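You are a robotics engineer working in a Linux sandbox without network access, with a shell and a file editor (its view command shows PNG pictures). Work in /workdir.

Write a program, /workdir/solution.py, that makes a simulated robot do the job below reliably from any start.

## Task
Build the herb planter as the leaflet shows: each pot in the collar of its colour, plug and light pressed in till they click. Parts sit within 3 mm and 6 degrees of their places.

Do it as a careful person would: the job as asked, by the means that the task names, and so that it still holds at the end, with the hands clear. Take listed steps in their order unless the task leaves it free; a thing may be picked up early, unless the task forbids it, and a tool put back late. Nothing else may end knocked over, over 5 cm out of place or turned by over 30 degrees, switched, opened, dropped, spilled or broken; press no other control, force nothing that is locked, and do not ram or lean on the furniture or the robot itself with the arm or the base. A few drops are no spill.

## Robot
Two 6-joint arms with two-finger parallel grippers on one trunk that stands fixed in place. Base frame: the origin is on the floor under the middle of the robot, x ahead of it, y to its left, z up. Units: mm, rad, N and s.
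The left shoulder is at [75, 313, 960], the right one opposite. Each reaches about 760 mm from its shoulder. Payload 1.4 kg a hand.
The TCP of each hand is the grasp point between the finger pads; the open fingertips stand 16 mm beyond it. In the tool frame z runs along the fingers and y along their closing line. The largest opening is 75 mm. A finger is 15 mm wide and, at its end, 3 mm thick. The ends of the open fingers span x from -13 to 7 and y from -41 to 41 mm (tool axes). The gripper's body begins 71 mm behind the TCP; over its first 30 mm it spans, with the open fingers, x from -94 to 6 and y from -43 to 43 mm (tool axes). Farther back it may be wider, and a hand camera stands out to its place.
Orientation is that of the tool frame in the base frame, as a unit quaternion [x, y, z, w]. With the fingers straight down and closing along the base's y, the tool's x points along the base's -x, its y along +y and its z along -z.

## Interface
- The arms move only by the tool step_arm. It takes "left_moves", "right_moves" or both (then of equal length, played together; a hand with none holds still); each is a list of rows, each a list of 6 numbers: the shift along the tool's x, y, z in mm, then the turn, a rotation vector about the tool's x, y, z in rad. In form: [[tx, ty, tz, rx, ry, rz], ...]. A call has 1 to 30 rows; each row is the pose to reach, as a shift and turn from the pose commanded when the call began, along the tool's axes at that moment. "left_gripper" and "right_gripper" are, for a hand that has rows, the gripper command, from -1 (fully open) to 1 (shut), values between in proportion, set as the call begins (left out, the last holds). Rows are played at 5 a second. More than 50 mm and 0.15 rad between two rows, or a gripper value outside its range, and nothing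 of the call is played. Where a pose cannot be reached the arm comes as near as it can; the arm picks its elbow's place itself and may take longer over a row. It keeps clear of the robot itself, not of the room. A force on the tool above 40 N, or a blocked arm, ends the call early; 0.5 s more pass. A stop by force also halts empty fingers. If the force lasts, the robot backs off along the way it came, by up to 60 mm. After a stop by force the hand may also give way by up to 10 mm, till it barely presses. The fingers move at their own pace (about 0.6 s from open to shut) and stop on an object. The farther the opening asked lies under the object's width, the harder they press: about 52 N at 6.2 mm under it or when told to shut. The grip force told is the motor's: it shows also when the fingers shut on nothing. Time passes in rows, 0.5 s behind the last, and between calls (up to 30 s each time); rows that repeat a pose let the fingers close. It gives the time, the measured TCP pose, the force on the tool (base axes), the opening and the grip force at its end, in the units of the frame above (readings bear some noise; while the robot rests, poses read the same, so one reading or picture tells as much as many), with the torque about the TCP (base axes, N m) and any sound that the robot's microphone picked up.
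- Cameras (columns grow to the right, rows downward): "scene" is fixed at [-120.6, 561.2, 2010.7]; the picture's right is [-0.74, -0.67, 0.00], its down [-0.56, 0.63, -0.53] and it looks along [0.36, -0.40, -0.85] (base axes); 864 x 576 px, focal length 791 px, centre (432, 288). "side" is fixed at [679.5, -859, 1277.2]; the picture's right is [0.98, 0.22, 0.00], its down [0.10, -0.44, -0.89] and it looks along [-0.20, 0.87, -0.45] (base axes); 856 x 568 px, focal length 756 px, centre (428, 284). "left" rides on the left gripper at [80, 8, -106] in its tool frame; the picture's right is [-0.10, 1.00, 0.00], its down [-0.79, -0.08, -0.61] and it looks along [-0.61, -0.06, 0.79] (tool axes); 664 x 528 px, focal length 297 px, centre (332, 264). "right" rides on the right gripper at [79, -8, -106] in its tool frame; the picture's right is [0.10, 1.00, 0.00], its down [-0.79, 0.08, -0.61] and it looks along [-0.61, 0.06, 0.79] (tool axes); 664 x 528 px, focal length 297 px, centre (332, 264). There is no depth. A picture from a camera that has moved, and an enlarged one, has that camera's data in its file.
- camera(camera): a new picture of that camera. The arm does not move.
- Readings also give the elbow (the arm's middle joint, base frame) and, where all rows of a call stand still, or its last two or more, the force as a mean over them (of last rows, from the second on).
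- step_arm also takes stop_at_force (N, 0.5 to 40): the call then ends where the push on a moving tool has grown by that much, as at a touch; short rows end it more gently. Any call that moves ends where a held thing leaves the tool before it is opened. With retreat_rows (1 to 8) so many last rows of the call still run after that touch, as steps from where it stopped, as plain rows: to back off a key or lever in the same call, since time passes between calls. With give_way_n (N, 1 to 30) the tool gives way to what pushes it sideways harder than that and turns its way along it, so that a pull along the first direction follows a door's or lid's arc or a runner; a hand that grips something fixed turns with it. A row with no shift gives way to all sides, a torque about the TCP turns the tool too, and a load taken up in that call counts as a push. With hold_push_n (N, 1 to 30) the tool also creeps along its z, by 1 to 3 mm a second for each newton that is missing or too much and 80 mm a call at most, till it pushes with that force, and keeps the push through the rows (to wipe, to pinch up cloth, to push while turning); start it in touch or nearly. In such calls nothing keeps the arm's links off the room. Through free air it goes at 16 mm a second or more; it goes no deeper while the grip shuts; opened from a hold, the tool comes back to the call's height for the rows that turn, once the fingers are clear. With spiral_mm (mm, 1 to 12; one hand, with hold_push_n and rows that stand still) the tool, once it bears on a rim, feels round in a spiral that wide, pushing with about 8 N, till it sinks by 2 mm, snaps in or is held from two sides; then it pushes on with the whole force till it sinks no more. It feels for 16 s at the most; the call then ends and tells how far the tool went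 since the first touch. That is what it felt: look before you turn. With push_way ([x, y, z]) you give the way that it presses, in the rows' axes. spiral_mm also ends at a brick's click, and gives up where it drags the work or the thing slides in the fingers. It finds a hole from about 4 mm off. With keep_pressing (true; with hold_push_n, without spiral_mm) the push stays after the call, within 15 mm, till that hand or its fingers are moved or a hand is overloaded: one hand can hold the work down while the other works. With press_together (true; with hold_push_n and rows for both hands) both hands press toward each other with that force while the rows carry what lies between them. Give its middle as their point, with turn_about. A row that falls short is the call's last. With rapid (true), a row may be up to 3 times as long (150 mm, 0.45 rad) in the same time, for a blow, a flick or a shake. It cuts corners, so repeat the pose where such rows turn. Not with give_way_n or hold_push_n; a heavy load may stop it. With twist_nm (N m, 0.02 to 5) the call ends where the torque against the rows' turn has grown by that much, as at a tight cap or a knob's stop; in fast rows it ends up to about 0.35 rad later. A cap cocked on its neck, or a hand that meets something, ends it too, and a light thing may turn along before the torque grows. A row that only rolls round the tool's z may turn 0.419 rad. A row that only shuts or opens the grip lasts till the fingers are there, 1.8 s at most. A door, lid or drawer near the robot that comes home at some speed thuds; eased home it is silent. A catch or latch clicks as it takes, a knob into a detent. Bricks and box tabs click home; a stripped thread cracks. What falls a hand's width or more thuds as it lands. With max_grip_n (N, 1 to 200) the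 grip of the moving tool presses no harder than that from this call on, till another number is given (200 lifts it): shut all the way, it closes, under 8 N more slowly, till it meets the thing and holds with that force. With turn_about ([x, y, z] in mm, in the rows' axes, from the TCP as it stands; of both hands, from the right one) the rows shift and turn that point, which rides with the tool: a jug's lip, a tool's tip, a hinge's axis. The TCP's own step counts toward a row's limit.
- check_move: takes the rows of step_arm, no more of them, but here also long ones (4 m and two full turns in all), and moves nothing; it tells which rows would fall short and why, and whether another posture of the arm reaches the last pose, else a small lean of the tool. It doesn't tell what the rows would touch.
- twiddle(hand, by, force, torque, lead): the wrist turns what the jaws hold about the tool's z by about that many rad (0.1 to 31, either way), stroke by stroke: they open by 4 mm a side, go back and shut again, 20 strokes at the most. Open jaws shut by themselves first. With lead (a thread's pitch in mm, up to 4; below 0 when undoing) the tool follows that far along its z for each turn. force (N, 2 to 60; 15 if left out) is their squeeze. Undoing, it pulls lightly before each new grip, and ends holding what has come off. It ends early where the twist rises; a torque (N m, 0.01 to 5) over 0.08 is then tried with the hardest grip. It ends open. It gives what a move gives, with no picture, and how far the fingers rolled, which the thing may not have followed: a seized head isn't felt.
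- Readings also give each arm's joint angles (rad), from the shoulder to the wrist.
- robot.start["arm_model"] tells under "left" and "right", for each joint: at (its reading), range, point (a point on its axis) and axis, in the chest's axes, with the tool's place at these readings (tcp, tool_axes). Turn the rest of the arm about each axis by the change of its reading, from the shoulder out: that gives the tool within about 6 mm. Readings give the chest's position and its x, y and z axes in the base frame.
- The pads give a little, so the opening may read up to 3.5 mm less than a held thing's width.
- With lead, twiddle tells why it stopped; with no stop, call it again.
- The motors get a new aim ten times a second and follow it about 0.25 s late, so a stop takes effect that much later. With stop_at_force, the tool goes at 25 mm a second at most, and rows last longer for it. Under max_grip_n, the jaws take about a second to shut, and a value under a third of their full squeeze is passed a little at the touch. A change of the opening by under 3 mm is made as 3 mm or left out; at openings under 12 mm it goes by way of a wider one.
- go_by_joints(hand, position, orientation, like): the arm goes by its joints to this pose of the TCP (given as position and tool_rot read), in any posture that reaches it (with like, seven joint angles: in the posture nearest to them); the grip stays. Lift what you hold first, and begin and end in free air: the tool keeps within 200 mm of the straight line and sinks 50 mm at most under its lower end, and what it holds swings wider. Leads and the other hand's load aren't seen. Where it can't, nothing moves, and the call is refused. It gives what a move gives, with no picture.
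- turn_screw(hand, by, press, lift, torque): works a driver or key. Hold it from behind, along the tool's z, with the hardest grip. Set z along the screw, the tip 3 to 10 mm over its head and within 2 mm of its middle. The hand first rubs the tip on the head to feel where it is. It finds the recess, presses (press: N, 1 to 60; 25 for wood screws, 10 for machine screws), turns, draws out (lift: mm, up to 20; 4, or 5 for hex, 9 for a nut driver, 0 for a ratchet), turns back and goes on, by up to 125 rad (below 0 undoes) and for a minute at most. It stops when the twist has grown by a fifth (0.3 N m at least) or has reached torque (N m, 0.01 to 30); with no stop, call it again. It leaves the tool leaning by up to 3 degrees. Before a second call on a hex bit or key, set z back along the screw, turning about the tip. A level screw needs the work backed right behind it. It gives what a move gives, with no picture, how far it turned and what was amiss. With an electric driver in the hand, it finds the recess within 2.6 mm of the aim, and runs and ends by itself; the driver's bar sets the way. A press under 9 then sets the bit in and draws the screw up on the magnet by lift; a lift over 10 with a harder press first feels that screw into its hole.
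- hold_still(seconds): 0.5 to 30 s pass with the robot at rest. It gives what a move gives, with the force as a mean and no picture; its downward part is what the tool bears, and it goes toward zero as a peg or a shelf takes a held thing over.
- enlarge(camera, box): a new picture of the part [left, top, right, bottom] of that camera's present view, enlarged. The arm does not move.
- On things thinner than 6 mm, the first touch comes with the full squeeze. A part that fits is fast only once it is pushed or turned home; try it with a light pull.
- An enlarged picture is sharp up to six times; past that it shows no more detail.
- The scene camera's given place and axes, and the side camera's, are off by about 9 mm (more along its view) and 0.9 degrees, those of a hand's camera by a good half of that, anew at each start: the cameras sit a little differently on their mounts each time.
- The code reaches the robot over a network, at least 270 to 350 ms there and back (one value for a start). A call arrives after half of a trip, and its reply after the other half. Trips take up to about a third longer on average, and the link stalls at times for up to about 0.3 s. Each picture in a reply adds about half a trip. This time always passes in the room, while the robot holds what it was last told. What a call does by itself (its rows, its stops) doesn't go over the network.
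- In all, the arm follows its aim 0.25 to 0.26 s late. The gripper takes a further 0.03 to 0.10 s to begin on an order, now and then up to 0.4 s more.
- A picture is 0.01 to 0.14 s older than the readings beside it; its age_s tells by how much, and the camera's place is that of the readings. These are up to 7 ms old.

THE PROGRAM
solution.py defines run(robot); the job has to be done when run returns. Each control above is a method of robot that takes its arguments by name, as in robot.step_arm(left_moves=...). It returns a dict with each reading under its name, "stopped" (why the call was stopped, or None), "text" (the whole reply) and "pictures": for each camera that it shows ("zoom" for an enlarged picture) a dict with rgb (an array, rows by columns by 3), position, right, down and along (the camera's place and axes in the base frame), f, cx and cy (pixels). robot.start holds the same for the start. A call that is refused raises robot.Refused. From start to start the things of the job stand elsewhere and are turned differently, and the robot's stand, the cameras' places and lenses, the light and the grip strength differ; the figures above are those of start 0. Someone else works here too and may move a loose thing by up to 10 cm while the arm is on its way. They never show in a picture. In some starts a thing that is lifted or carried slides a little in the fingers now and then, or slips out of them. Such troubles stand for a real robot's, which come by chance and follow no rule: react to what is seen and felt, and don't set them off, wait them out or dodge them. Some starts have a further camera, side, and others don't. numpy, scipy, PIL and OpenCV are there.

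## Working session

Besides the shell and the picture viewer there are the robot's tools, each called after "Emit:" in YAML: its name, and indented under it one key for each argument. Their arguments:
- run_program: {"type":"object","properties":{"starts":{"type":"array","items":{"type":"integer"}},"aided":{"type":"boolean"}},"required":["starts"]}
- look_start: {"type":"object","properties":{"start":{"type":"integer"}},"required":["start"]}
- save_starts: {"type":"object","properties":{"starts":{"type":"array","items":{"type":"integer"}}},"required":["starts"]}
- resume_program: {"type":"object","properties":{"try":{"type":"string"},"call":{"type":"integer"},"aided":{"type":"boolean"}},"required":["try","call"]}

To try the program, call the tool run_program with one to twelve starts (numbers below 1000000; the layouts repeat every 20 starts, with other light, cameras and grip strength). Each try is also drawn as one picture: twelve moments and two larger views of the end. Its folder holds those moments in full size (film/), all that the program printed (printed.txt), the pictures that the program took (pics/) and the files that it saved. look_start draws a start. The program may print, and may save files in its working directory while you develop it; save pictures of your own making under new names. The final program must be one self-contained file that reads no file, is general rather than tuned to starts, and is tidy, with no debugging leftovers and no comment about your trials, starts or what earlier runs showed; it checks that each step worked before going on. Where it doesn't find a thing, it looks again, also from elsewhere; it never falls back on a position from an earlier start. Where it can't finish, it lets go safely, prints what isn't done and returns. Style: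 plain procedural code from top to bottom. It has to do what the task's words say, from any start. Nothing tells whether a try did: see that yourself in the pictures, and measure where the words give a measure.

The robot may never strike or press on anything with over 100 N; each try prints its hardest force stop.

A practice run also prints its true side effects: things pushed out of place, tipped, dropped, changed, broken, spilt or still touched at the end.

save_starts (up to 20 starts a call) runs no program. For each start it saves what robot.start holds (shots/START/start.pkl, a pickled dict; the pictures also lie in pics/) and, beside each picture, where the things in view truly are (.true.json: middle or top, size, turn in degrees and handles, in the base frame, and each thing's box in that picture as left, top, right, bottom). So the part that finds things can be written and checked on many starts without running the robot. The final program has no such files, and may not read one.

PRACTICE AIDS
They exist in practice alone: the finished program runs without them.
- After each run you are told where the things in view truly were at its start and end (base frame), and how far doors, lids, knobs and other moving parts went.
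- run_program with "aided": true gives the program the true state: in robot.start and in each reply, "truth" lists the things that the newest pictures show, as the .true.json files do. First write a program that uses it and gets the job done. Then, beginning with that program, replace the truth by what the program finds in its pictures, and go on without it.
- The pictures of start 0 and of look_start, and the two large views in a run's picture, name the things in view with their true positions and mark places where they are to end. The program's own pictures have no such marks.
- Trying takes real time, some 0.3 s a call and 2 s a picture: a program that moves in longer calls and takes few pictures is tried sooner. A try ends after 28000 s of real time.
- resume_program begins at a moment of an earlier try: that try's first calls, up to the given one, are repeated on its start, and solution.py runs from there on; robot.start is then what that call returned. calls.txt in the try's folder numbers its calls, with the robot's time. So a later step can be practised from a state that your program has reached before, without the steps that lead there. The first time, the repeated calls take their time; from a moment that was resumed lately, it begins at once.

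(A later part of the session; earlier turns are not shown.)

```bash
cd /workdir; ls runs/002_start1 runs/002_start1/*/; cat > w/mont.py <<'EOF'
import sys
from PIL import Image, ImageDraw
def mont(out, files, cols=2, size=None):
    ims=[Image.open(f).convert('RGB') for f in files]
    if size: 
        ims=[i.resize((size,int(i.height*size/i.width)),Image.LANCZOS) for i in ims]
    w=max(i.width for i in ims);h=max(i.height for i in ims)
    W=Image.new('RGB',(w*cols,h*((len(ims)+cols-1)//cols)))
    for k,i in enumerate(ims):
        ImageDraw.Draw(i).text((3,3),files[k].split('/')[-1],fill=(255,255,0))
        W.paste(i,((k%cols)*w,(k//cols)*h))
    W.save(out)
if __name__=='__main__':
    mont(sys.argv[1],sys.argv[4:],int(sys.argv[2]),int(sys.argv[3]) or None)
EOF
cd runs/002_start1; python3 ../../w/mont.py ../../w/a.png 2 0 leaf1.png leaf2.png leaf3.png leaf4.png;  python3 ../../w/mont.py ../../w/b.png 2 0 leaf5.png leaf6.png leaf7.png leaf.png; python3 ../../w/mont.py ../../w/c.png 3 640 scene_*.png;python3 ../../w/mont.py ../../w/d.png 3 640 side_*.png
```

```text
runs/002_start1:
calls.txt
film
film.png
leaf.png
leaf1.png
leaf2.png
leaf3.png
leaf4.png
leaf5.png
leaf6.png
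leaf7.png
pics
printed.txt
scene_deckend.png
scene_gauge.png
scene_holder.png
scene_light.png
scene_plug.png
scene_pot.png
scene_sock.png
side_deckend.png
side_gauge.png
side_holder.png
side_light.png
side_plug.png
side_pot.png
side_sock.png
solution.py

runs/002_start1/film/:
00_0s.png
01_0s.png
02_6s.png
03_6s.png
04_6s.png
05_11s.png
06_11s.png
07_16s.png
08_16s.png
09_16s.png
10_19s.png
11_19s.png

runs/002_start1/pics/:
000_left.json
000_left.png
000_right.json
000_right.png
000_scene.json
000_scene.png
000_side.json
000_side.png
001_zoom.json
001_zoom.png
002_zoom.json
002_zoom.png
003_zoom.json
003_zoom.png
004_zoom.json
004_zoom.png
005_zoom.json
005_zoom.png
006_zoom.json
006_zoom.png
007_zoom.json
007_zoom.png
009_zoom.json
009_zoom.png
010_zoom.json
010_zoom.png
011_zoom.json
011_zoom.png
012_zoom.json
012_zoom.png
013_zoom.json
013_zoom.png
014_zoom.json
014_zoom.png
016_zoom.json
016_zoom.png
017_zoom.json
017_zoom.png
018_zoom.json
018_zoom.png
019_zoom.json
019_zoom.png
020_zoom.json
020_zoom.png
021_zoom.json
021_zoom.png
023_zoom.json
023_zoom.png
024_zoom.json
024_zoom.png
025_zoom.json
025_zoom.png
```

View /workdir/w/a.png

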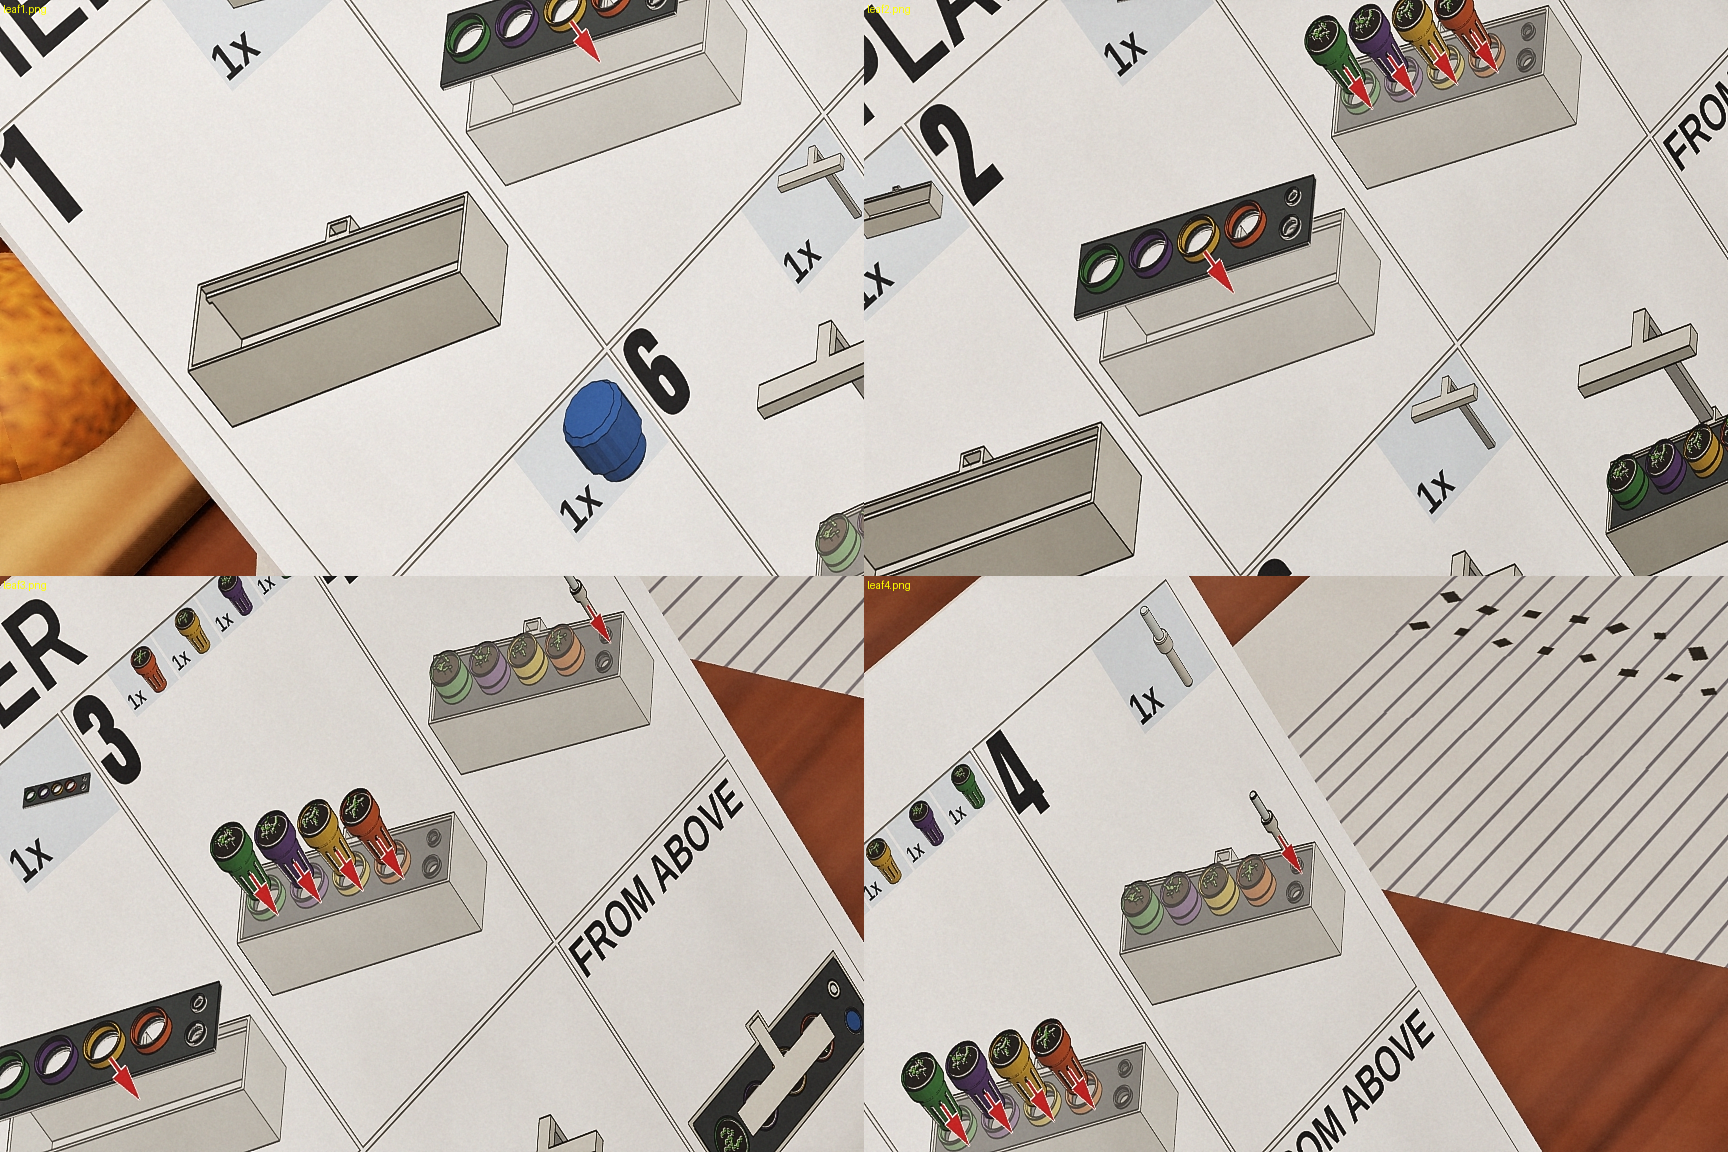

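View /workdir/w/b.png

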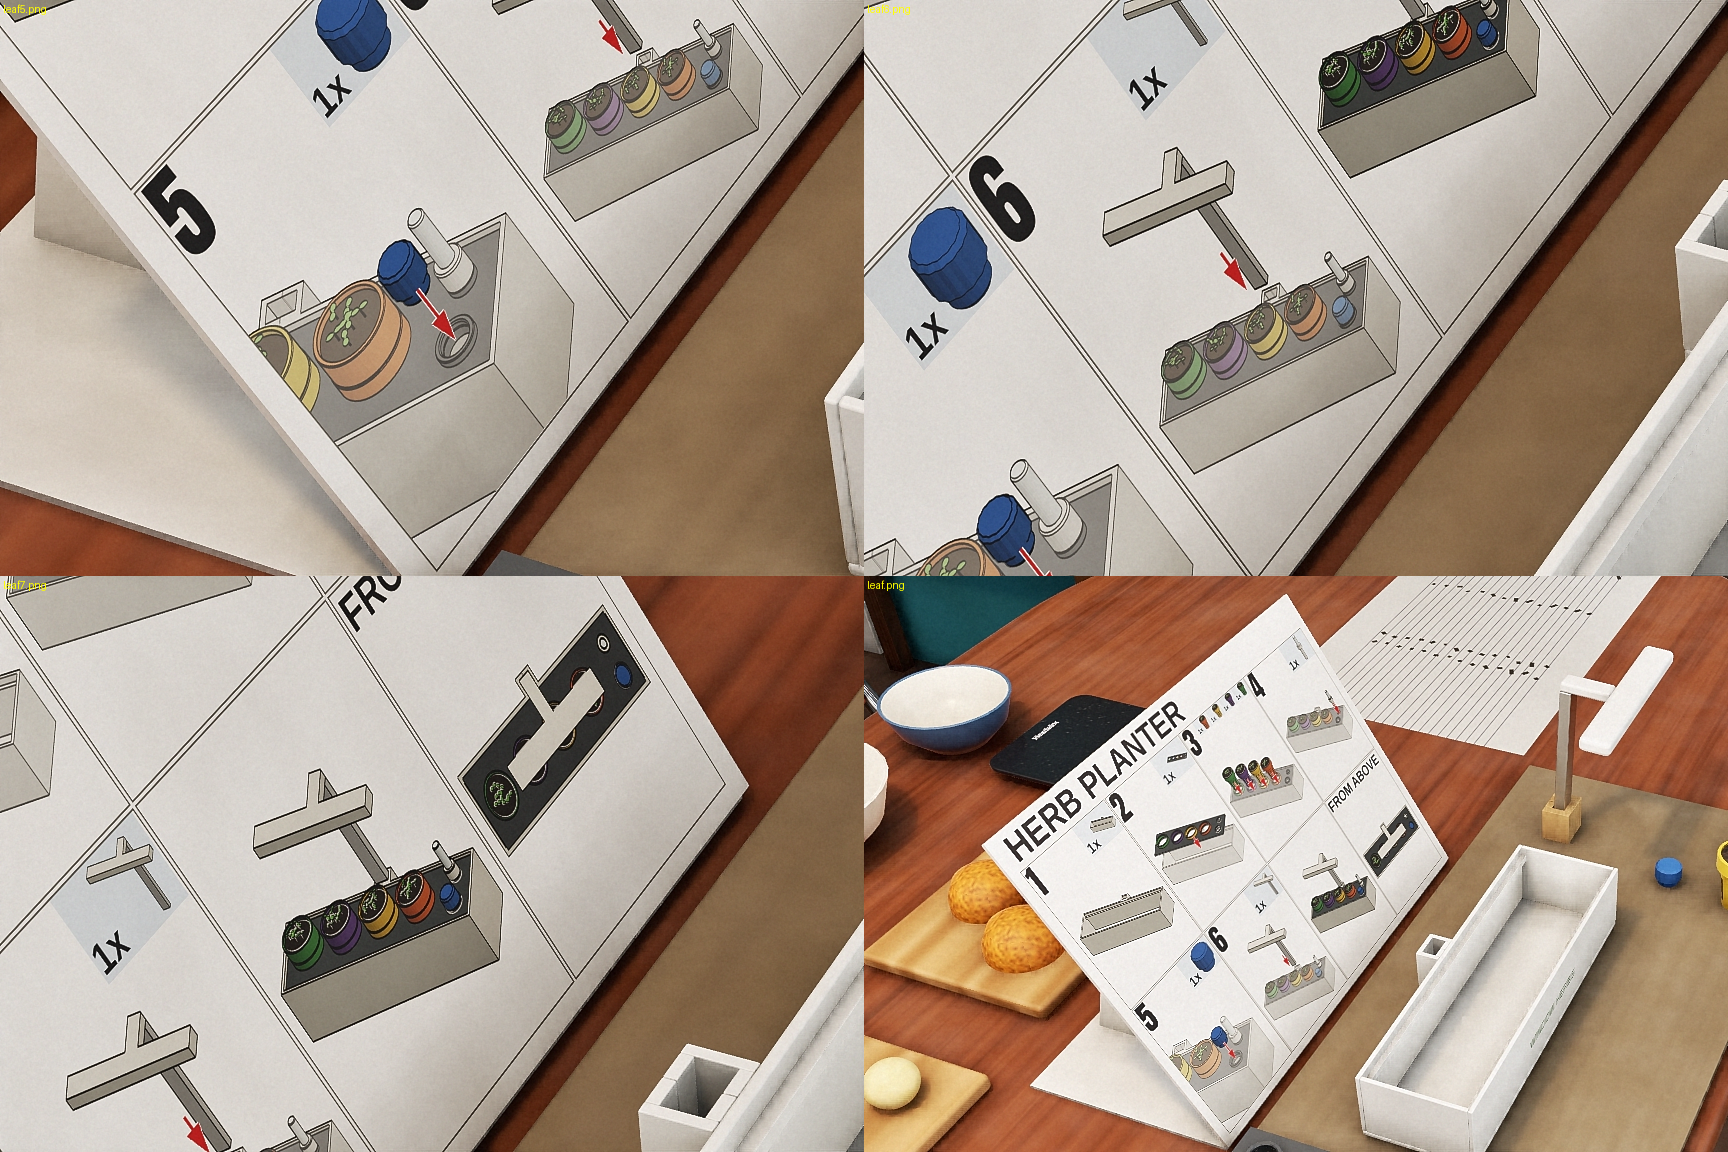

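View /workdir/w/c.png

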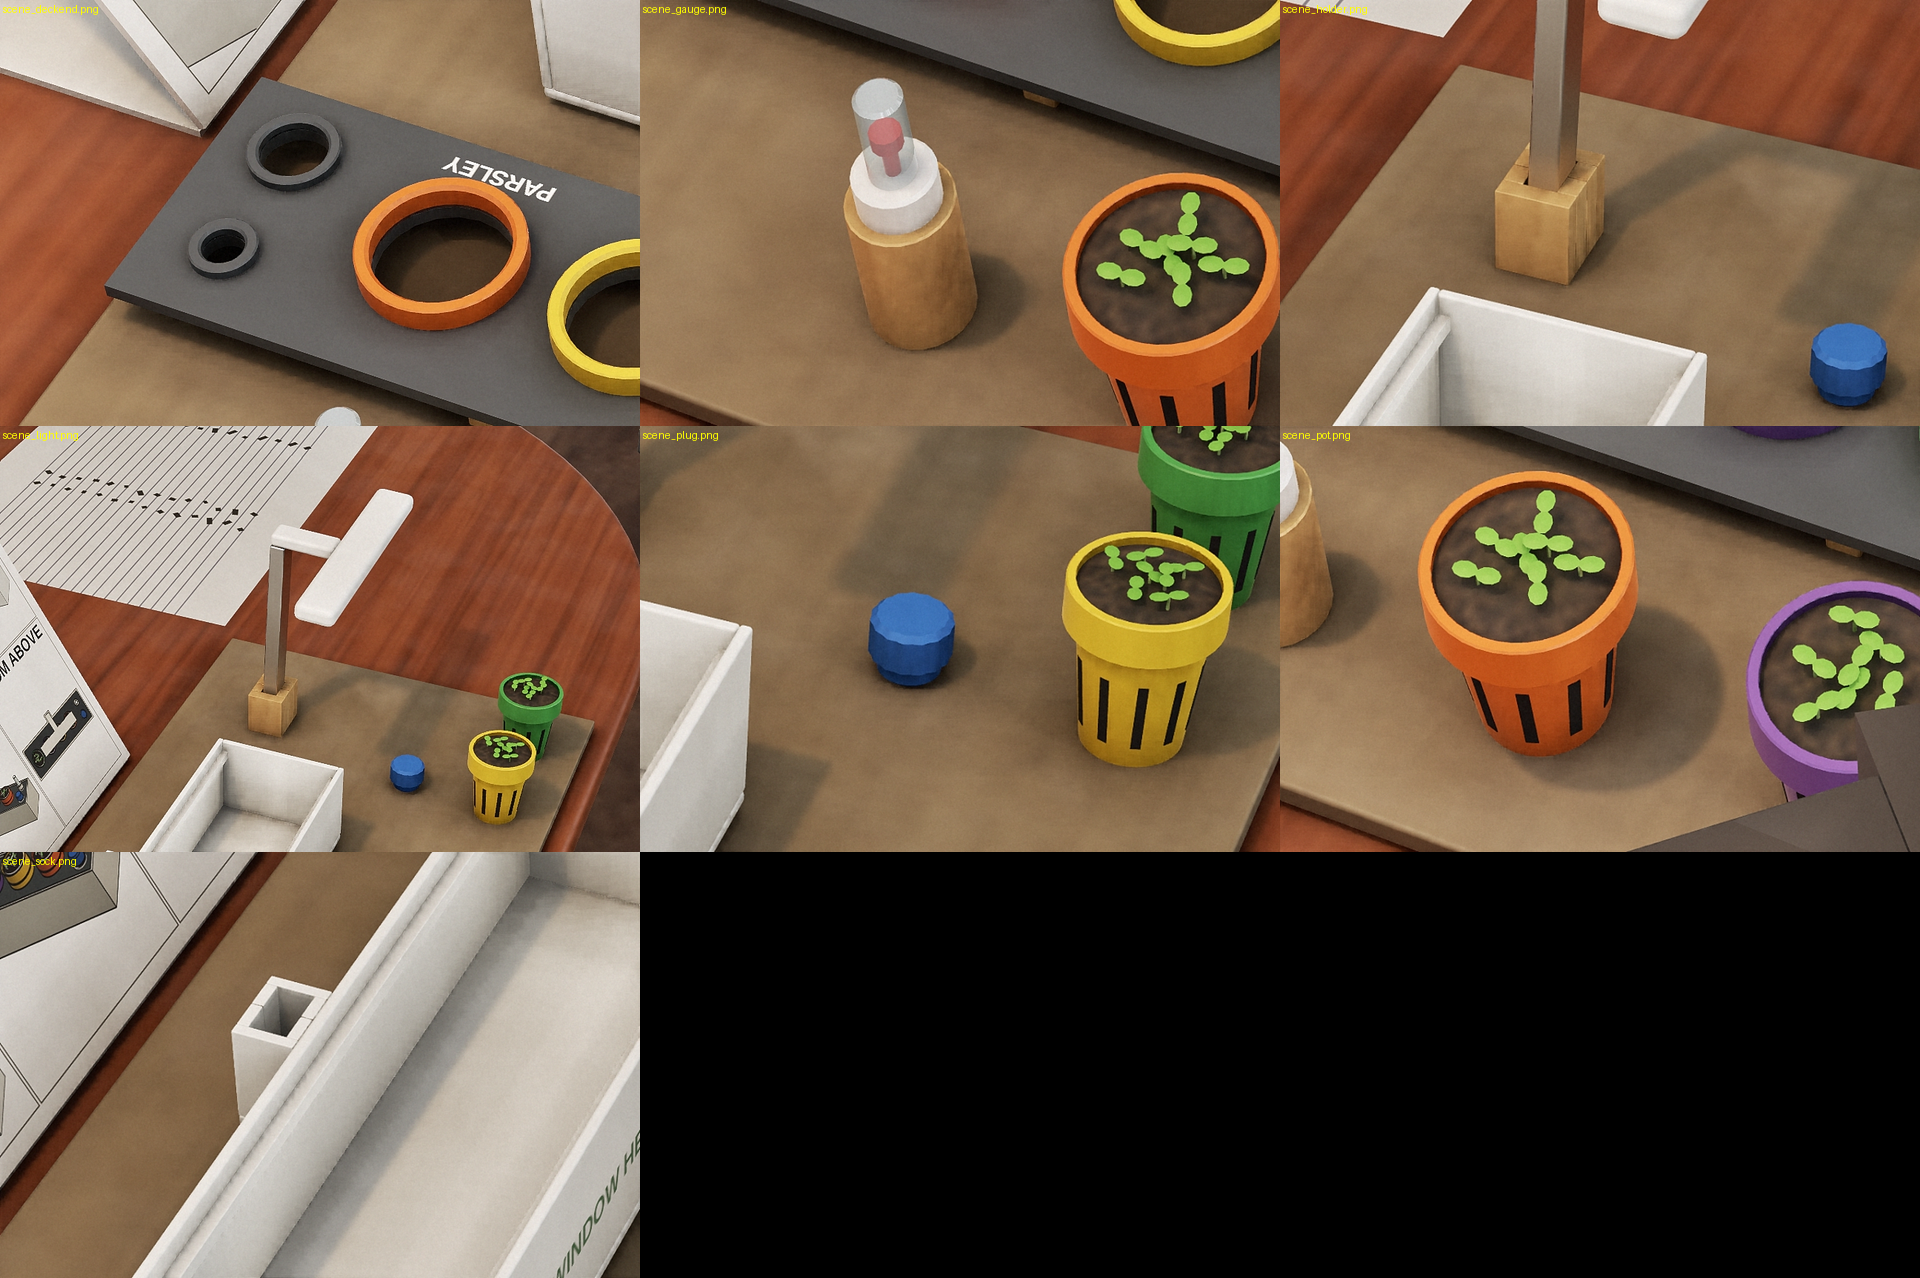

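View /workdir/w/d.png

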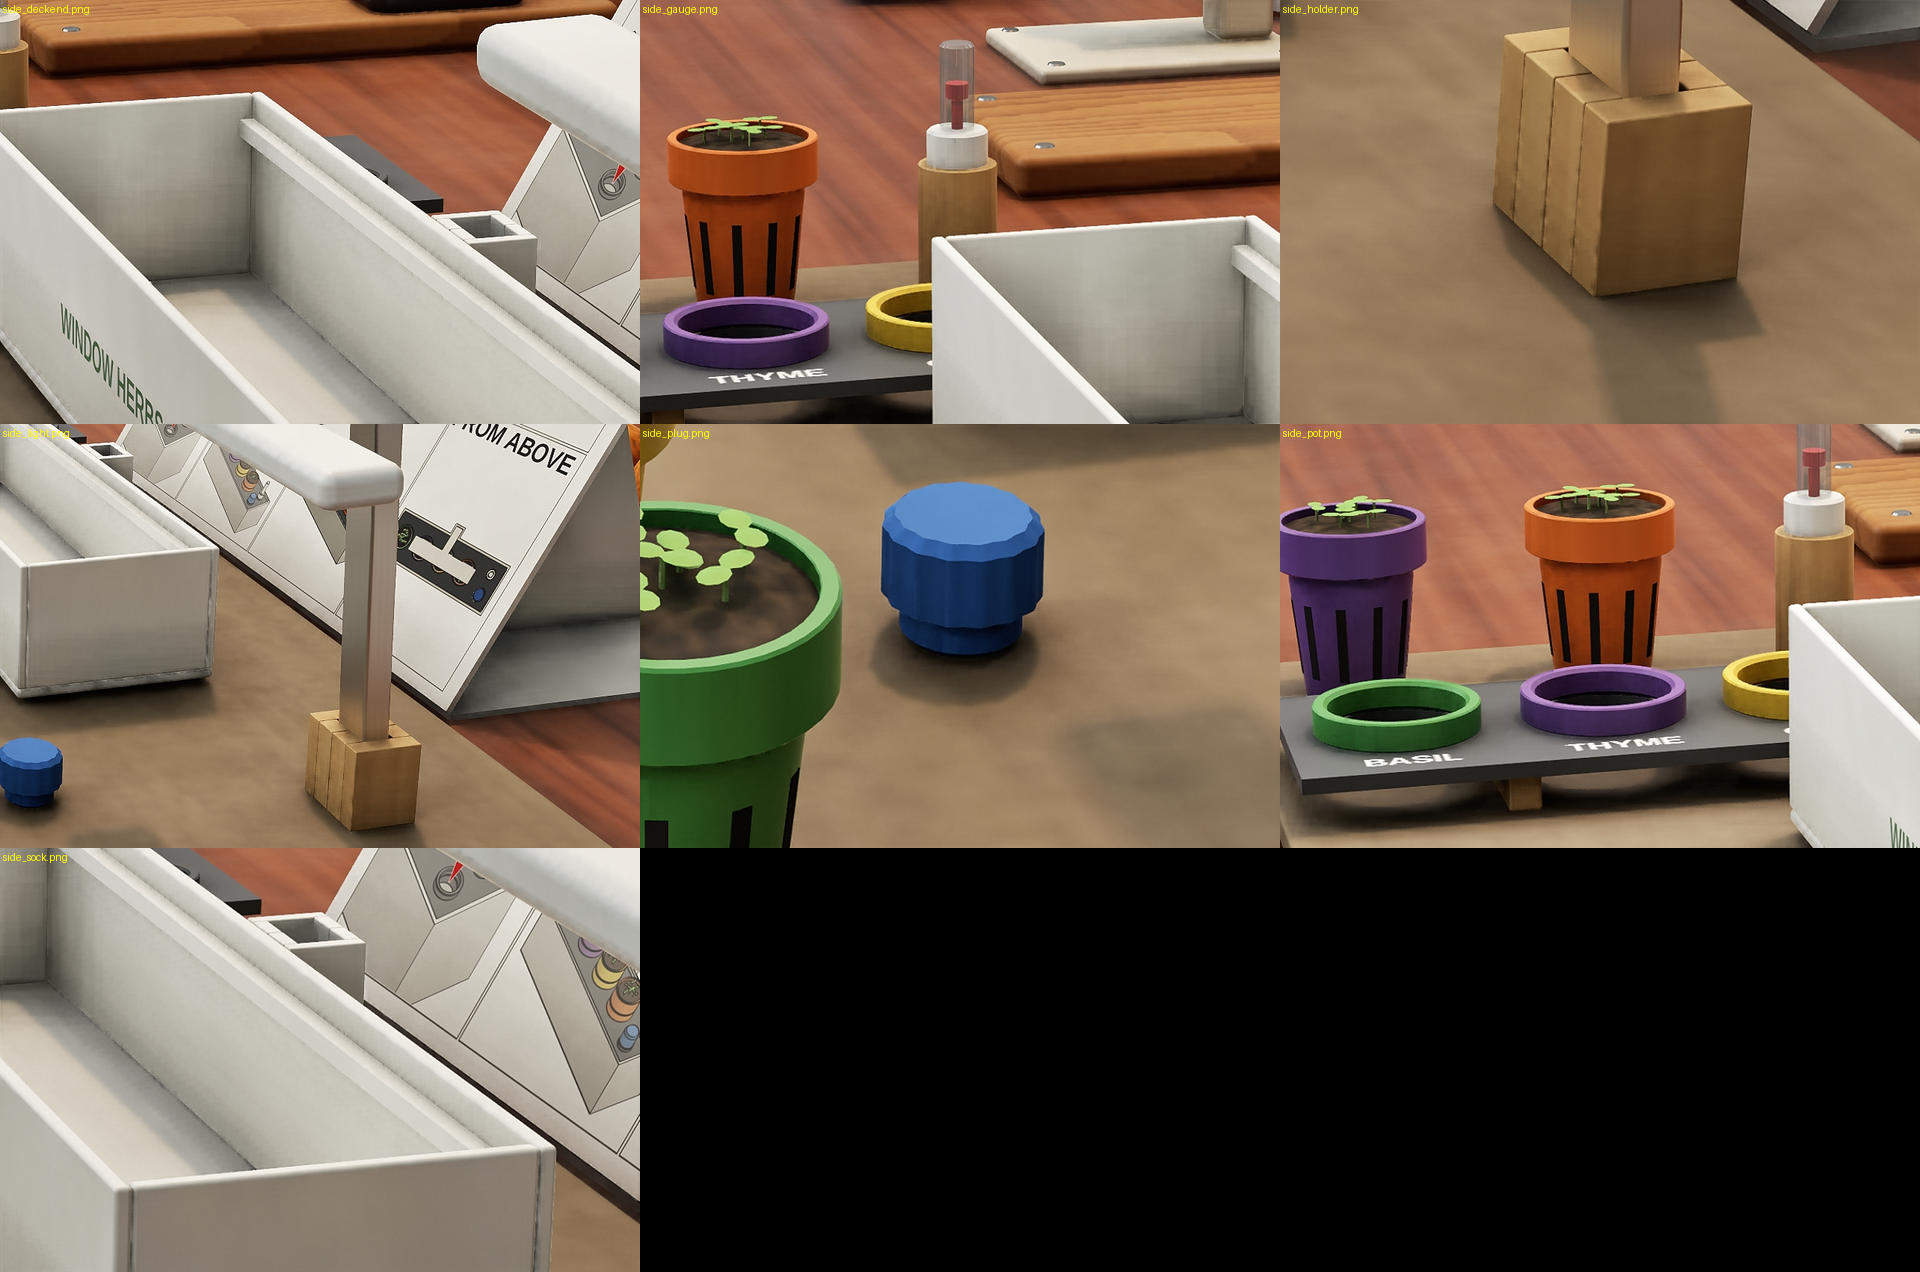

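```bash
cd /workdir; cat runs/002_start1/calls.txt | head -5; cat > w/kin.py <<'EOF'
import numpy as np, pickle
from scipy.spatial.transform import Rotation as Rot
def rv(v): return Rot.from_rotvec(v).as_matrix()
def fk(m,q,chest=np.array([0,0,960.])):
    R=np.eye(3);t=np.zeros(3);P=[];A=[]
    for p,a,d in zip(np.array(m['point']),np.array(m['axis']),np.array(q)-m['at']):
        P.append(R@p+t+chest);A.append(R@a)
        if np.linalg.norm(a)<.5: continue
        r=rv(a/np.linalg.norm(a)*d)
        t=R@(p-r@p)+t;R=R@r
    return R@np.array(m['tcp'])+t+chest,R@np.array(m['tool_axes']).T,np.array(P),np.array(A)
if __name__=='__main__':
    np.set_printoptions(precision=2,suppress=True,linewidth=150)
    for s in [0,1,2]:
        d=pickle.load(open(f'shots/{s}/start.pkl','rb'))
        for h in ['left','right']:
            p,R,P,A=fk(d['arm_model'][h],[0,0,0,np.pi/2,0,np.pi/2,0])
            print(s,h,p,R.ravel());print(np.c_[P,A])
EOF
python3 w/kin.py
```

```text
1 0.2 s enlarge
2 1.1 s enlarge
3 2.0 s enlarge
4 2.8 s enlarge
5 3.8 s enlarge
0 left [ 565.35  300.   1240.12] [ 0. -0.  1.  0.  1.  0. -1.  0.  0.]
[[  60.    300.    919.1     0.      0.     -1.  ]
 [  80.02  299.96  960.      0.      1.      0.  ]
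 [  80.02  299.96  960.      0.      0.      0.  ]
 [  79.96  300.   1223.97    0.      1.     -0.  ]
 [ 324.96  299.95 1284.07    0.      1.      0.  ]
 [ 398.99  299.94 1323.58   -0.      0.      1.  ]
 [ 434.27  300.03 1284.12   -1.     -0.     -0.  ]]
0 right [ 565.23 -300.04 1239.9 ] [-0.  0.  1.  0.  1. -0. -1.  0. -0.]
[[  60.   -300.    919.1     0.      0.      1.  ]
 [  79.99 -299.99  960.      0.      1.      0.  ]
 [  79.99 -299.99  960.      0.      0.      0.  ]
 [  79.99 -299.98 1223.96    0.      1.     -0.  ]
 [ 324.99 -299.95 1283.95    0.      1.     -0.  ]
 [ 399.02 -299.97 1323.43   -0.      0.     -1.  ]
 [ 434.3  -300.   1283.92    1.     -0.     -0.  ]]
1 left [ 565.28  299.99 1239.91] [-0.  0.  1. -0.  1.  0. -1. -0. -0.]
[[  60.    300.    919.1     0.      0.     -1.  ]
 [  80.02  299.97  960.     -0.      1.      0.  ]
 [  80.02  299.97  960.      0.      0.      0.  ]
 [  80.03  299.93 1224.     -0.      1.     -0.  ]
 [ 325.02  299.93 1283.95   -0.      1.      0.  ]
 [ 398.98  300.07 1323.43    0.      0.      1.  ]
 [ 434.32  300.03 1283.97   -1.     -0.      0.  ]]
1 right [ 565.21 -300.03 1239.96] [-0.  0.  1.  0.  1. -0. -1.  0. -0.]
[[  60.   -300.    919.1     0.      0.      1.  ]
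 [  79.99 -300.01  960.      0.      1.      0.  ]
 [  79.99 -300.01  960.      0.      0.      0.  ]
 [  79.98 -300.   1224.      0.      1.     -0.  ]
 [ 324.97 -300.01 1283.96    0.      1.      0.  ]
 [ 398.93 -300.03 1323.5    -0.      0.     -1.  ]
 [ 434.28 -300.03 1284.01    1.     -0.     -0.  ]]
2 left [ 565.32  300.   1239.95] [ 0.  0.  1.  0.  1. -0. -1.  0.  0.]
[[  60.    300.    919.1     0.      0.     -1.  ]
 [  79.96  299.97  960.      0.      1.      0.  ]
 [  79.96  299.97  960.      0.      0.      0.  ]
 [  79.98  300.02 1224.02    0.      1.      0.  ]
 [ 325.02  300.04 1284.01    0.      1.      0.  ]
 [ 399.02  300.02 1323.52   -0.      0.      1.  ]
 [ 434.32  299.98 1283.96   -1.      0.     -0.  ]]
2 right [ 565.32 -299.97 1240.07] [ 0. -0.  1.  0.  1.  0. -1.  0.  0.]
[[  60.   -300.    919.1     0.      0.      1.  ]
 [  79.99 -300.01  960.     -0.      1.      0.  ]
 [  79.99 -300.01  960.      0.      0.      0.  ]
 [  80.03 -299.98 1224.     -0.      1.     -0.  ]
 [ 325.02 -300.   1284.03   -0.      1.     -0.  ]
 [ 399.01 -300.   1323.47    0.      0.     -1.  ]
 [ 434.32 -300.   1284.03    1.      0.      0.  ]]
```

```bash
cd /workdir; cat >> w/kin.py <<'EOF'
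LIM=np.array([[-2.583,3.019],[-1.536,2.059],[0.035,3.054],[-1.536,1.536],[0.035,3.107],[-2.059,2.059]])
def ik(side,p,R):
    """returns angles (yaw to the left, shoulder, elbow, wrist pitch, wrist yaw, roll), reach"""
    W=p-166.3*R[:,2]-44*R[:,0]-np.array([60,300*side,960.])
    az=np.arctan2(W[1],W[0]); Z=rv([0,0,-az]); Rl=Z@R; z=Rl[:,2]
    pitch=np.arctan2(-z[2],z[0]); yaw=np.arcsin(z[1])
    R0=rv([0,pitch,0])@rv([0,0,yaw])@np.array([[0,0,1],[0,1,0],[-1,0,0.]])
    D=R0.T@Rl; roll=np.arctan2(D[1,0],D[0,0])
    r=np.hypot(W[0],W[1])-20-74*np.cos(pitch); h=W[2]+74*np.sin(pitch)
    d=np.hypot(r,h); a,b=264,252.24
    c=np.clip((d*d-a*a-b*b)/(2*a*b),-1,1); e=np.arccos(c)
    sh=np.arctan2(r,h)-np.arctan2(b*np.sin(e),a+b*np.cos(e))
    el=e+np.arctan2(60,245)
    wp=pitch-(sh+el-np.pi/2)
    return np.array([az,sh,el,wp,yaw,roll]),d
def tool(az,lean,roll=0):
    az,lean,roll=np.radians([az,lean,roll])
    return rv([0,0,az])@rv([0,-lean,0])@rv([roll,0,0])@np.diag([-1,1,-1.])
EOF
cat > w/t1.py <<'EOF'
from kin import *
np.set_printoptions(precision=2,suppress=True,linewidth=150)
d=pickle.load(open('../shots/0/start.pkl','rb'))
for h,s in(('left',1),('right',-1)):
    print(ik(s,np.array(d[h+'_position']),Rot.from_quat(d[h+'_tool_rot']).as_matrix()),d[h+'_joint angles'])
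def ok(s,p,R):
    q,dd=ik(s,np.array(p,float),R)
    if abs(q[3])>1.5 or abs(q[5])>2.0 or abs(q[4])>1.4: return 999
    return dd
def best(name,s,A,B,turn=None,lift=(30,30)):
    print(name,'left' if s>0 else 'right')
    for lean in (0,10,20,30,35,40,45,50,60,70,80):
        out=[]
        if turn is None:
            for P,l in zip((A,B),lift):
                v=[(max(ok(s,P,tool(az,lean)),ok(s,np.add(P,[0,0,l]),tool(az,lean))),az) for az in range(-180,180,5)]
                f=[az for dd,az in v if dd<500]
                out.append((int(min(v)[0]),min(v)[1],(min(f),max(f)) if f else None))
        else:
            v=[(max(ok(s,A,tool(az,lean)),ok(s,B,tool(az+turn,lean)),ok(s,np.add(B,[0,0,lift[1]]),tool(az+turn,lean))),az) for az in range(-180,180,5)]
            f=[az for dd,az in v if dd<500]
            out=[int(min(v)[0]),min(v)[1],(min(f),max(f)) if f else None]
        print('  ',lean,out)
for s in(1,-1):
    for off in (-93,-62,-31,0):
        best(f'deck off {off}',s,[550+off,175,790],[580,-70-off,840],-90)
EOF
cd w; python3 t1.py
```

```text
(array([0.7 , 0.09, 1.56, 1.49, 0.01, 0.69]), np.float64(407.7827256549667)) [-0.696, 0.086, 0.0, 1.562, 1.485, 1.583, -0.688]
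(array([-0.46,  0.1 ,  1.66,  1.38, -0.01, -0.46]), np.float64(391.08944039112714)) [-0.463, 0.098, 0.0, 1.662, 1.375, 1.583, -0.456]
deck off -93 left
   0 [999, -180, None]
   10 [590, 5, None]
   20 [549, 60, None]
   30 [506, 60, None]
   35 [485, 60, (35, 85)]
   40 [464, 60, (20, 80)]
   45 [444, 60, (15, 75)]
   50 [424, 60, (10, 75)]
   60 [390, 55, (0, 65)]
   70 [364, 50, (0, 60)]
   80 [351, 45, (20, 55)]
deck off -62 left
   0 [999, -180, None]
   10 [605, 0, None]
   20 [564, 60, None]
   30 [521, 60, None]
   35 [500, 60, None]
   40 [479, 60, (30, 80)]
   45 [459, 60, (20, 80)]
   50 [439, 60, (10, 75)]
   60 [404, 55, (5, 70)]
   70 [377, 50, (0, 60)]
   80 [363, 45, (15, 55)]
deck off -31 left
   0 [999, -180, None]
   10 [621, -5, None]
   20 [579, 55, None]
   30 [537, 55, None]
   35 [516, 55, None]
   40 [495, 55, (45, 70)]
   45 [475, 55, (25, 80)]
   50 [455, 55, (15, 75)]
   60 [420, 55, (5, 70)]
   70 [392, 50, (0, 65)]
   80 [377, 45, (5, 60)]
deck off 0 left
   0 [999, -180, None]
   10 [637, -10, None]
   20 [596, 55, None]
   30 [554, 55, None]
   35 [533, 55, None]
   40 [512, 55, None]
   45 [492, 55, (40, 70)]
   50 [472, 55, (25, 70)]
   60 [438, 50, (10, 65)]
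   70 [411, 50, (0, 65)]
   80 [393, 45, (-5, 60)]
deck off -93 right
   0 [999, -180, None]
   10 [612, 65, None]
   20 [575, 95, None]
   30 [541, 90, None]
   35 [524, 90, None]
   40 [509, 90, None]
   45 [494, 90, (85, 90)]
   50 [479, 85, (75, 95)]
   60 [449, 85, (70, 105)]
   70 [425, 85, (65, 110)]
   80 [415, 85, (60, 115)]
deck off -62 right
   0 [999, -180, None]
   10 [623, 155, None]
   20 [583, 50, None]
   30 [546, 70, None]
   35 [530, 70, None]
   40 [513, 75, None]
   45 [496, 75, (75, 75)]
   50 [480, 75, (70, 85)]
   60 [452, 75, (60, 95)]
   70 [431, 75, (55, 100)]
   80 [420, 70, (55, 105)]
deck off -31 right
   0 [999, -180, None]
   10 [644, 150, None]
   20 [603, 50, None]
   30 [561, 45, None]
   35 [542, 55, None]
   40 [525, 60, None]
   45 [506, 60, None]
   50 [493, 65, (60, 70)]
   60 [464, 65, (55, 85)]
   70 [442, 65, (50, 95)]
   80 [428, 60, (50, 100)]
deck off 0 right
   0 [999, -180, None]
   10 [666, 150, None]
   20 [625, 45, None]
   30 [583, 45, None]
   35 [563, 45, None]
   40 [543, 45, None]
   45 [524, 45, None]
   50 [507, 50, None]
   60 [479, 55, (50, 70)]
   70 [457, 55, (45, 85)]
   80 [445, 55, (45, 90)]
```

```bash
cd /workdir; cat > solution.py <<'EOF'
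import sys; sys.path.insert(0,'/workdir/w')
import numpy as np, pickle, time
from kin import *
np.set_printoptions(precision=2,suppress=True,linewidth=200)
def run(robot):
    S={'r':robot.start}
    def pose(h): return np.array(S['r'][h+'_position']),Rot.from_quat(S['r'][h+'_tool_rot']).as_matrix()
    def move(h,p,R,step=30,extra=0,**kw):
        p0,R0=pose(h); t=R0.T@(np.array(p)-p0); w=Rot.from_matrix(R0.T@R).as_rotvec()
        n=int(max(1,np.ceil(np.linalg.norm(t)/step),np.ceil(np.linalg.norm(w)/.12)))
        rows=[(np.r_[t,w]*min(1,(k+1)/n)).tolist() for k in range(n+extra)]
        t0=time.time()
        S['r']=robot.step_arm(**{h+'_moves':rows},**kw)
        p1,R1=pose(h)
        print(h,'t',S['r']['clock'],'real %.1f'%(time.time()-t0),'cmd',np.array(p)-p0,'got',p1-p0,'err',p1-p,np.degrees(Rot.from_matrix(R1@R.T).as_rotvec()),'F',S['r'][h+'_contact_force'],S['r']['stopped'],list(S['r']['pictures']))
    h='right'
    move(h,[450,-200,1000],tool(20,20))
    print(S['r']['text'])
    for k in range(4): move(h,[450,-200,1000],tool(20,20))
    move(h,[560,-130,930],tool(20,30))
    for k in range(4): move(h,[560,-130,930],tool(20,30))
    for d in np.array([[1,0,0]]*5+[[-1,0,0]]*7+[[0,1,0]]*6+[[0,-1,0]]*8+[[0,0,1]]*6+[[0,0,-1]]*8):
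        p,R=pose(h); move(h,p+d,R)
    print(robot.check_move(right_moves=[[0,0,300,0,0,0]])['text'])
    print(robot.camera(camera='right')['text'])
    print(robot.hold_still(seconds=1)['text'])
EOF
```

```text
(no output)
```

Emit:
run_program:
  starts: [1]

```text
start 1: the program ran to its end; ended at 58 s after 53 calls; force stops 0; side effects: none; picture: runs/003_start1/film.png
truly, at the start (base frame, mm): pot deck middle [550.0, 175.0, 780.0], turned 0.0 degrees; basil net pot middle [430.0, -400.0, 791.0], turned -90.0 degrees; thyme net pot middle [425.0, 280.0, 791.0], turned -90.0 degrees; chive net pot middle [430.0, -315.0, 791.0], turned -90.0 degrees; parsley net pot middle [510.0, 280.0, 791.0], turned -90.0 degrees; water gauge middle [585.0, 280.0, 806.0], turned -90.0 degrees; filler plug middle [505.0, -320.0, 772.0], turned -90.0 degrees; planter light middle [597.0, -360.0, 851.0], turned -90.0 degrees
truly, at the end (base frame, mm): pot deck middle [550.0, 175.0, 780.0], turned 0.0 degrees; basil net pot middle [430.0, -400.0, 791.0], turned -90.0 degrees; thyme net pot middle [425.0, 280.0, 791.0], turned -90.0 degrees; chive net pot middle [430.0, -315.0, 791.0], turned -90.0 degrees; parsley net pot middle [510.0, 280.0, 791.0], turned -90.0 degrees; water gauge middle [585.0, 280.0, 806.0], turned -90.0 degrees; filler plug middle [505.0, -320.0, 772.0], turned -90.0 degrees; planter light middle [597.0, -360.0, 851.0], turned -90.0 degrees; herb trough middle [590.0, -70.0, 796.0], turned -90.0 degrees; planter board middle [550.0, -70.0, 778.0], turned -90.0 degrees; planter leaflet middle [825.0, -70.0, 883.0], turned -90.0 degrees
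[]
right t 42.3 real 0.5 cmd [0. 0. 1.] got [ 0.  -0.1  0.3] err [ 0.  -0.1 -0.7] [0. 0. 0.] F [3.2, 1.5, -0.6] None []
right t 43.4 real 0.7 cmd [0. 0. 1.] got [0.  0.  0.1] err [ 0.   0.  -0.9] [0. 0. 0.] F [1.9, 1.1, -0.5] None []
right t 44.4 real 0.5 cmd [0. 0. 1.] got [-0.1 -0.2  0.1] err [-0.1 -0.2 -0.9] [0. 0. 0.] F [1.6, 1.3, -1.8] None []
right t 45.4 real 0.5 cmd [0. 0. 1.] got [-0.7 -0.5  0.5] err [-0.7 -0.5 -0.5] [-0.04  0.22  0.01] F [-1.3, 0.5, -2.7] None []
right t 46.5 real 0.5 cmd [0. 0. 1.] got [-0.4 -0.1  0.2] err [-0.4 -0.1 -0.8] [-0.02  0.14 -0.01] F [0.7, -0.3, -2.0] None []
right t 47.7 real 0.6 cmd [ 0.  0. -1.] got [0.1 0.  0. ] err [0.1 0.  1. ] [0. 0. 0.] F [-1.1, 0.3, -1.8] None []
right t 48.8 real 0.8 cmd [ 0.  0. -1.] got [ 0.1 -0.1  0.1] err [ 0.1 -0.1  1.1] [ 0.02 -0.14  0.01] F [0.2, 0.3, -1.0] None []
right t 49.9 real 0.5 cmd [ 0.  0. -1.] got [0.  0.  0.1] err [0.  0.  1.1] [0. 0. 0.] F [0.5, 1.3, -1.5] None []
right t 50.9 real 0.5 cmd [ 0.  0. -1.] got [0.1 0.  0.1] err [0.1 0.  1.1] [0. 0. 0.] F [1.9, 0.2, -0.3] None []
right t 51.9 real 0.5 cmd [ 0.  0. -1.] got [0.1 0.  0. ] err [0.1 0.  1. ] [0. 0. 0.] F [3.2, 0.8, 0.3] None []
right t 52.9 real 0.5 cmd [ 0.  0. -1.] got [0.3 0.5 0.1] err [0.3 0.5 1.1] [ 0.02 -0.11 -0.  ] F [2.4, 1.8, 0.1] None []
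right t 54.0 real 0.7 cmd [ 0.  0. -1.] got [ 0.7  0.1 -0.7] err [0.7 0.1 0.3] [ 0.02 -0.11 -0.  ] F [4.4, 1.3, 1.1] None []
right t 55.0 real 0.5 cmd [ 0.  0. -1.] got [0.2 0.  0. ] err [0.2 0.  1. ] [ 0.02 -0.11 -0.  ] F [9.7, 4.0, 1.5] None []
right hand would fall short: row 1 (row 1: the arm is stretched; short by 118.0 mm and 0.0 rad; no clear posture reaches the last pose from here)
taken
clock: 57.6
left_position: [239.2, 488.9, 997.2]
left_tool_rot: [-0.003, 1.0, 0.007, -0.002]
left_contact_force: [0.4, 0.4, -0.3]
left_mean force: [-0.04, 0.1, -0.07]
left_torque: [-0.02, -0.01, -0.03]
left_grip_width: 75.0
left_grip_force: 0.0
left_joint angles: [-0.695, 0.073, 0.0, 1.682, 1.379, 1.585, -0.688]
left_elbow: [89.9, 325.0, 1223.1]
right_position: [557.9, -129.6, 920.0]
right_tool_rot: [-0.167, 0.953, 0.042, 0.25]
right_contact_force: [4.2, 0.8, 0.4]
right_mean force: [3.83, 1.57, 0.67]
right_torque: [0.01, 0.03, -0.02]
right_grip_width: 75.0
right_grip_force: 0.0
right_joint angles: [0.33, 0.723, 0.0, 1.115, 0.791, 1.566, -0.016]
right_elbow: [244.0, -237.1, 1158.1]
chest position: [0.0, -0.1, 960.0]
chest axes: [[1.0, 0.0, 0.0], [0.0, 1.0, 0.0], [0.0, 0.0, 1.0]]
```

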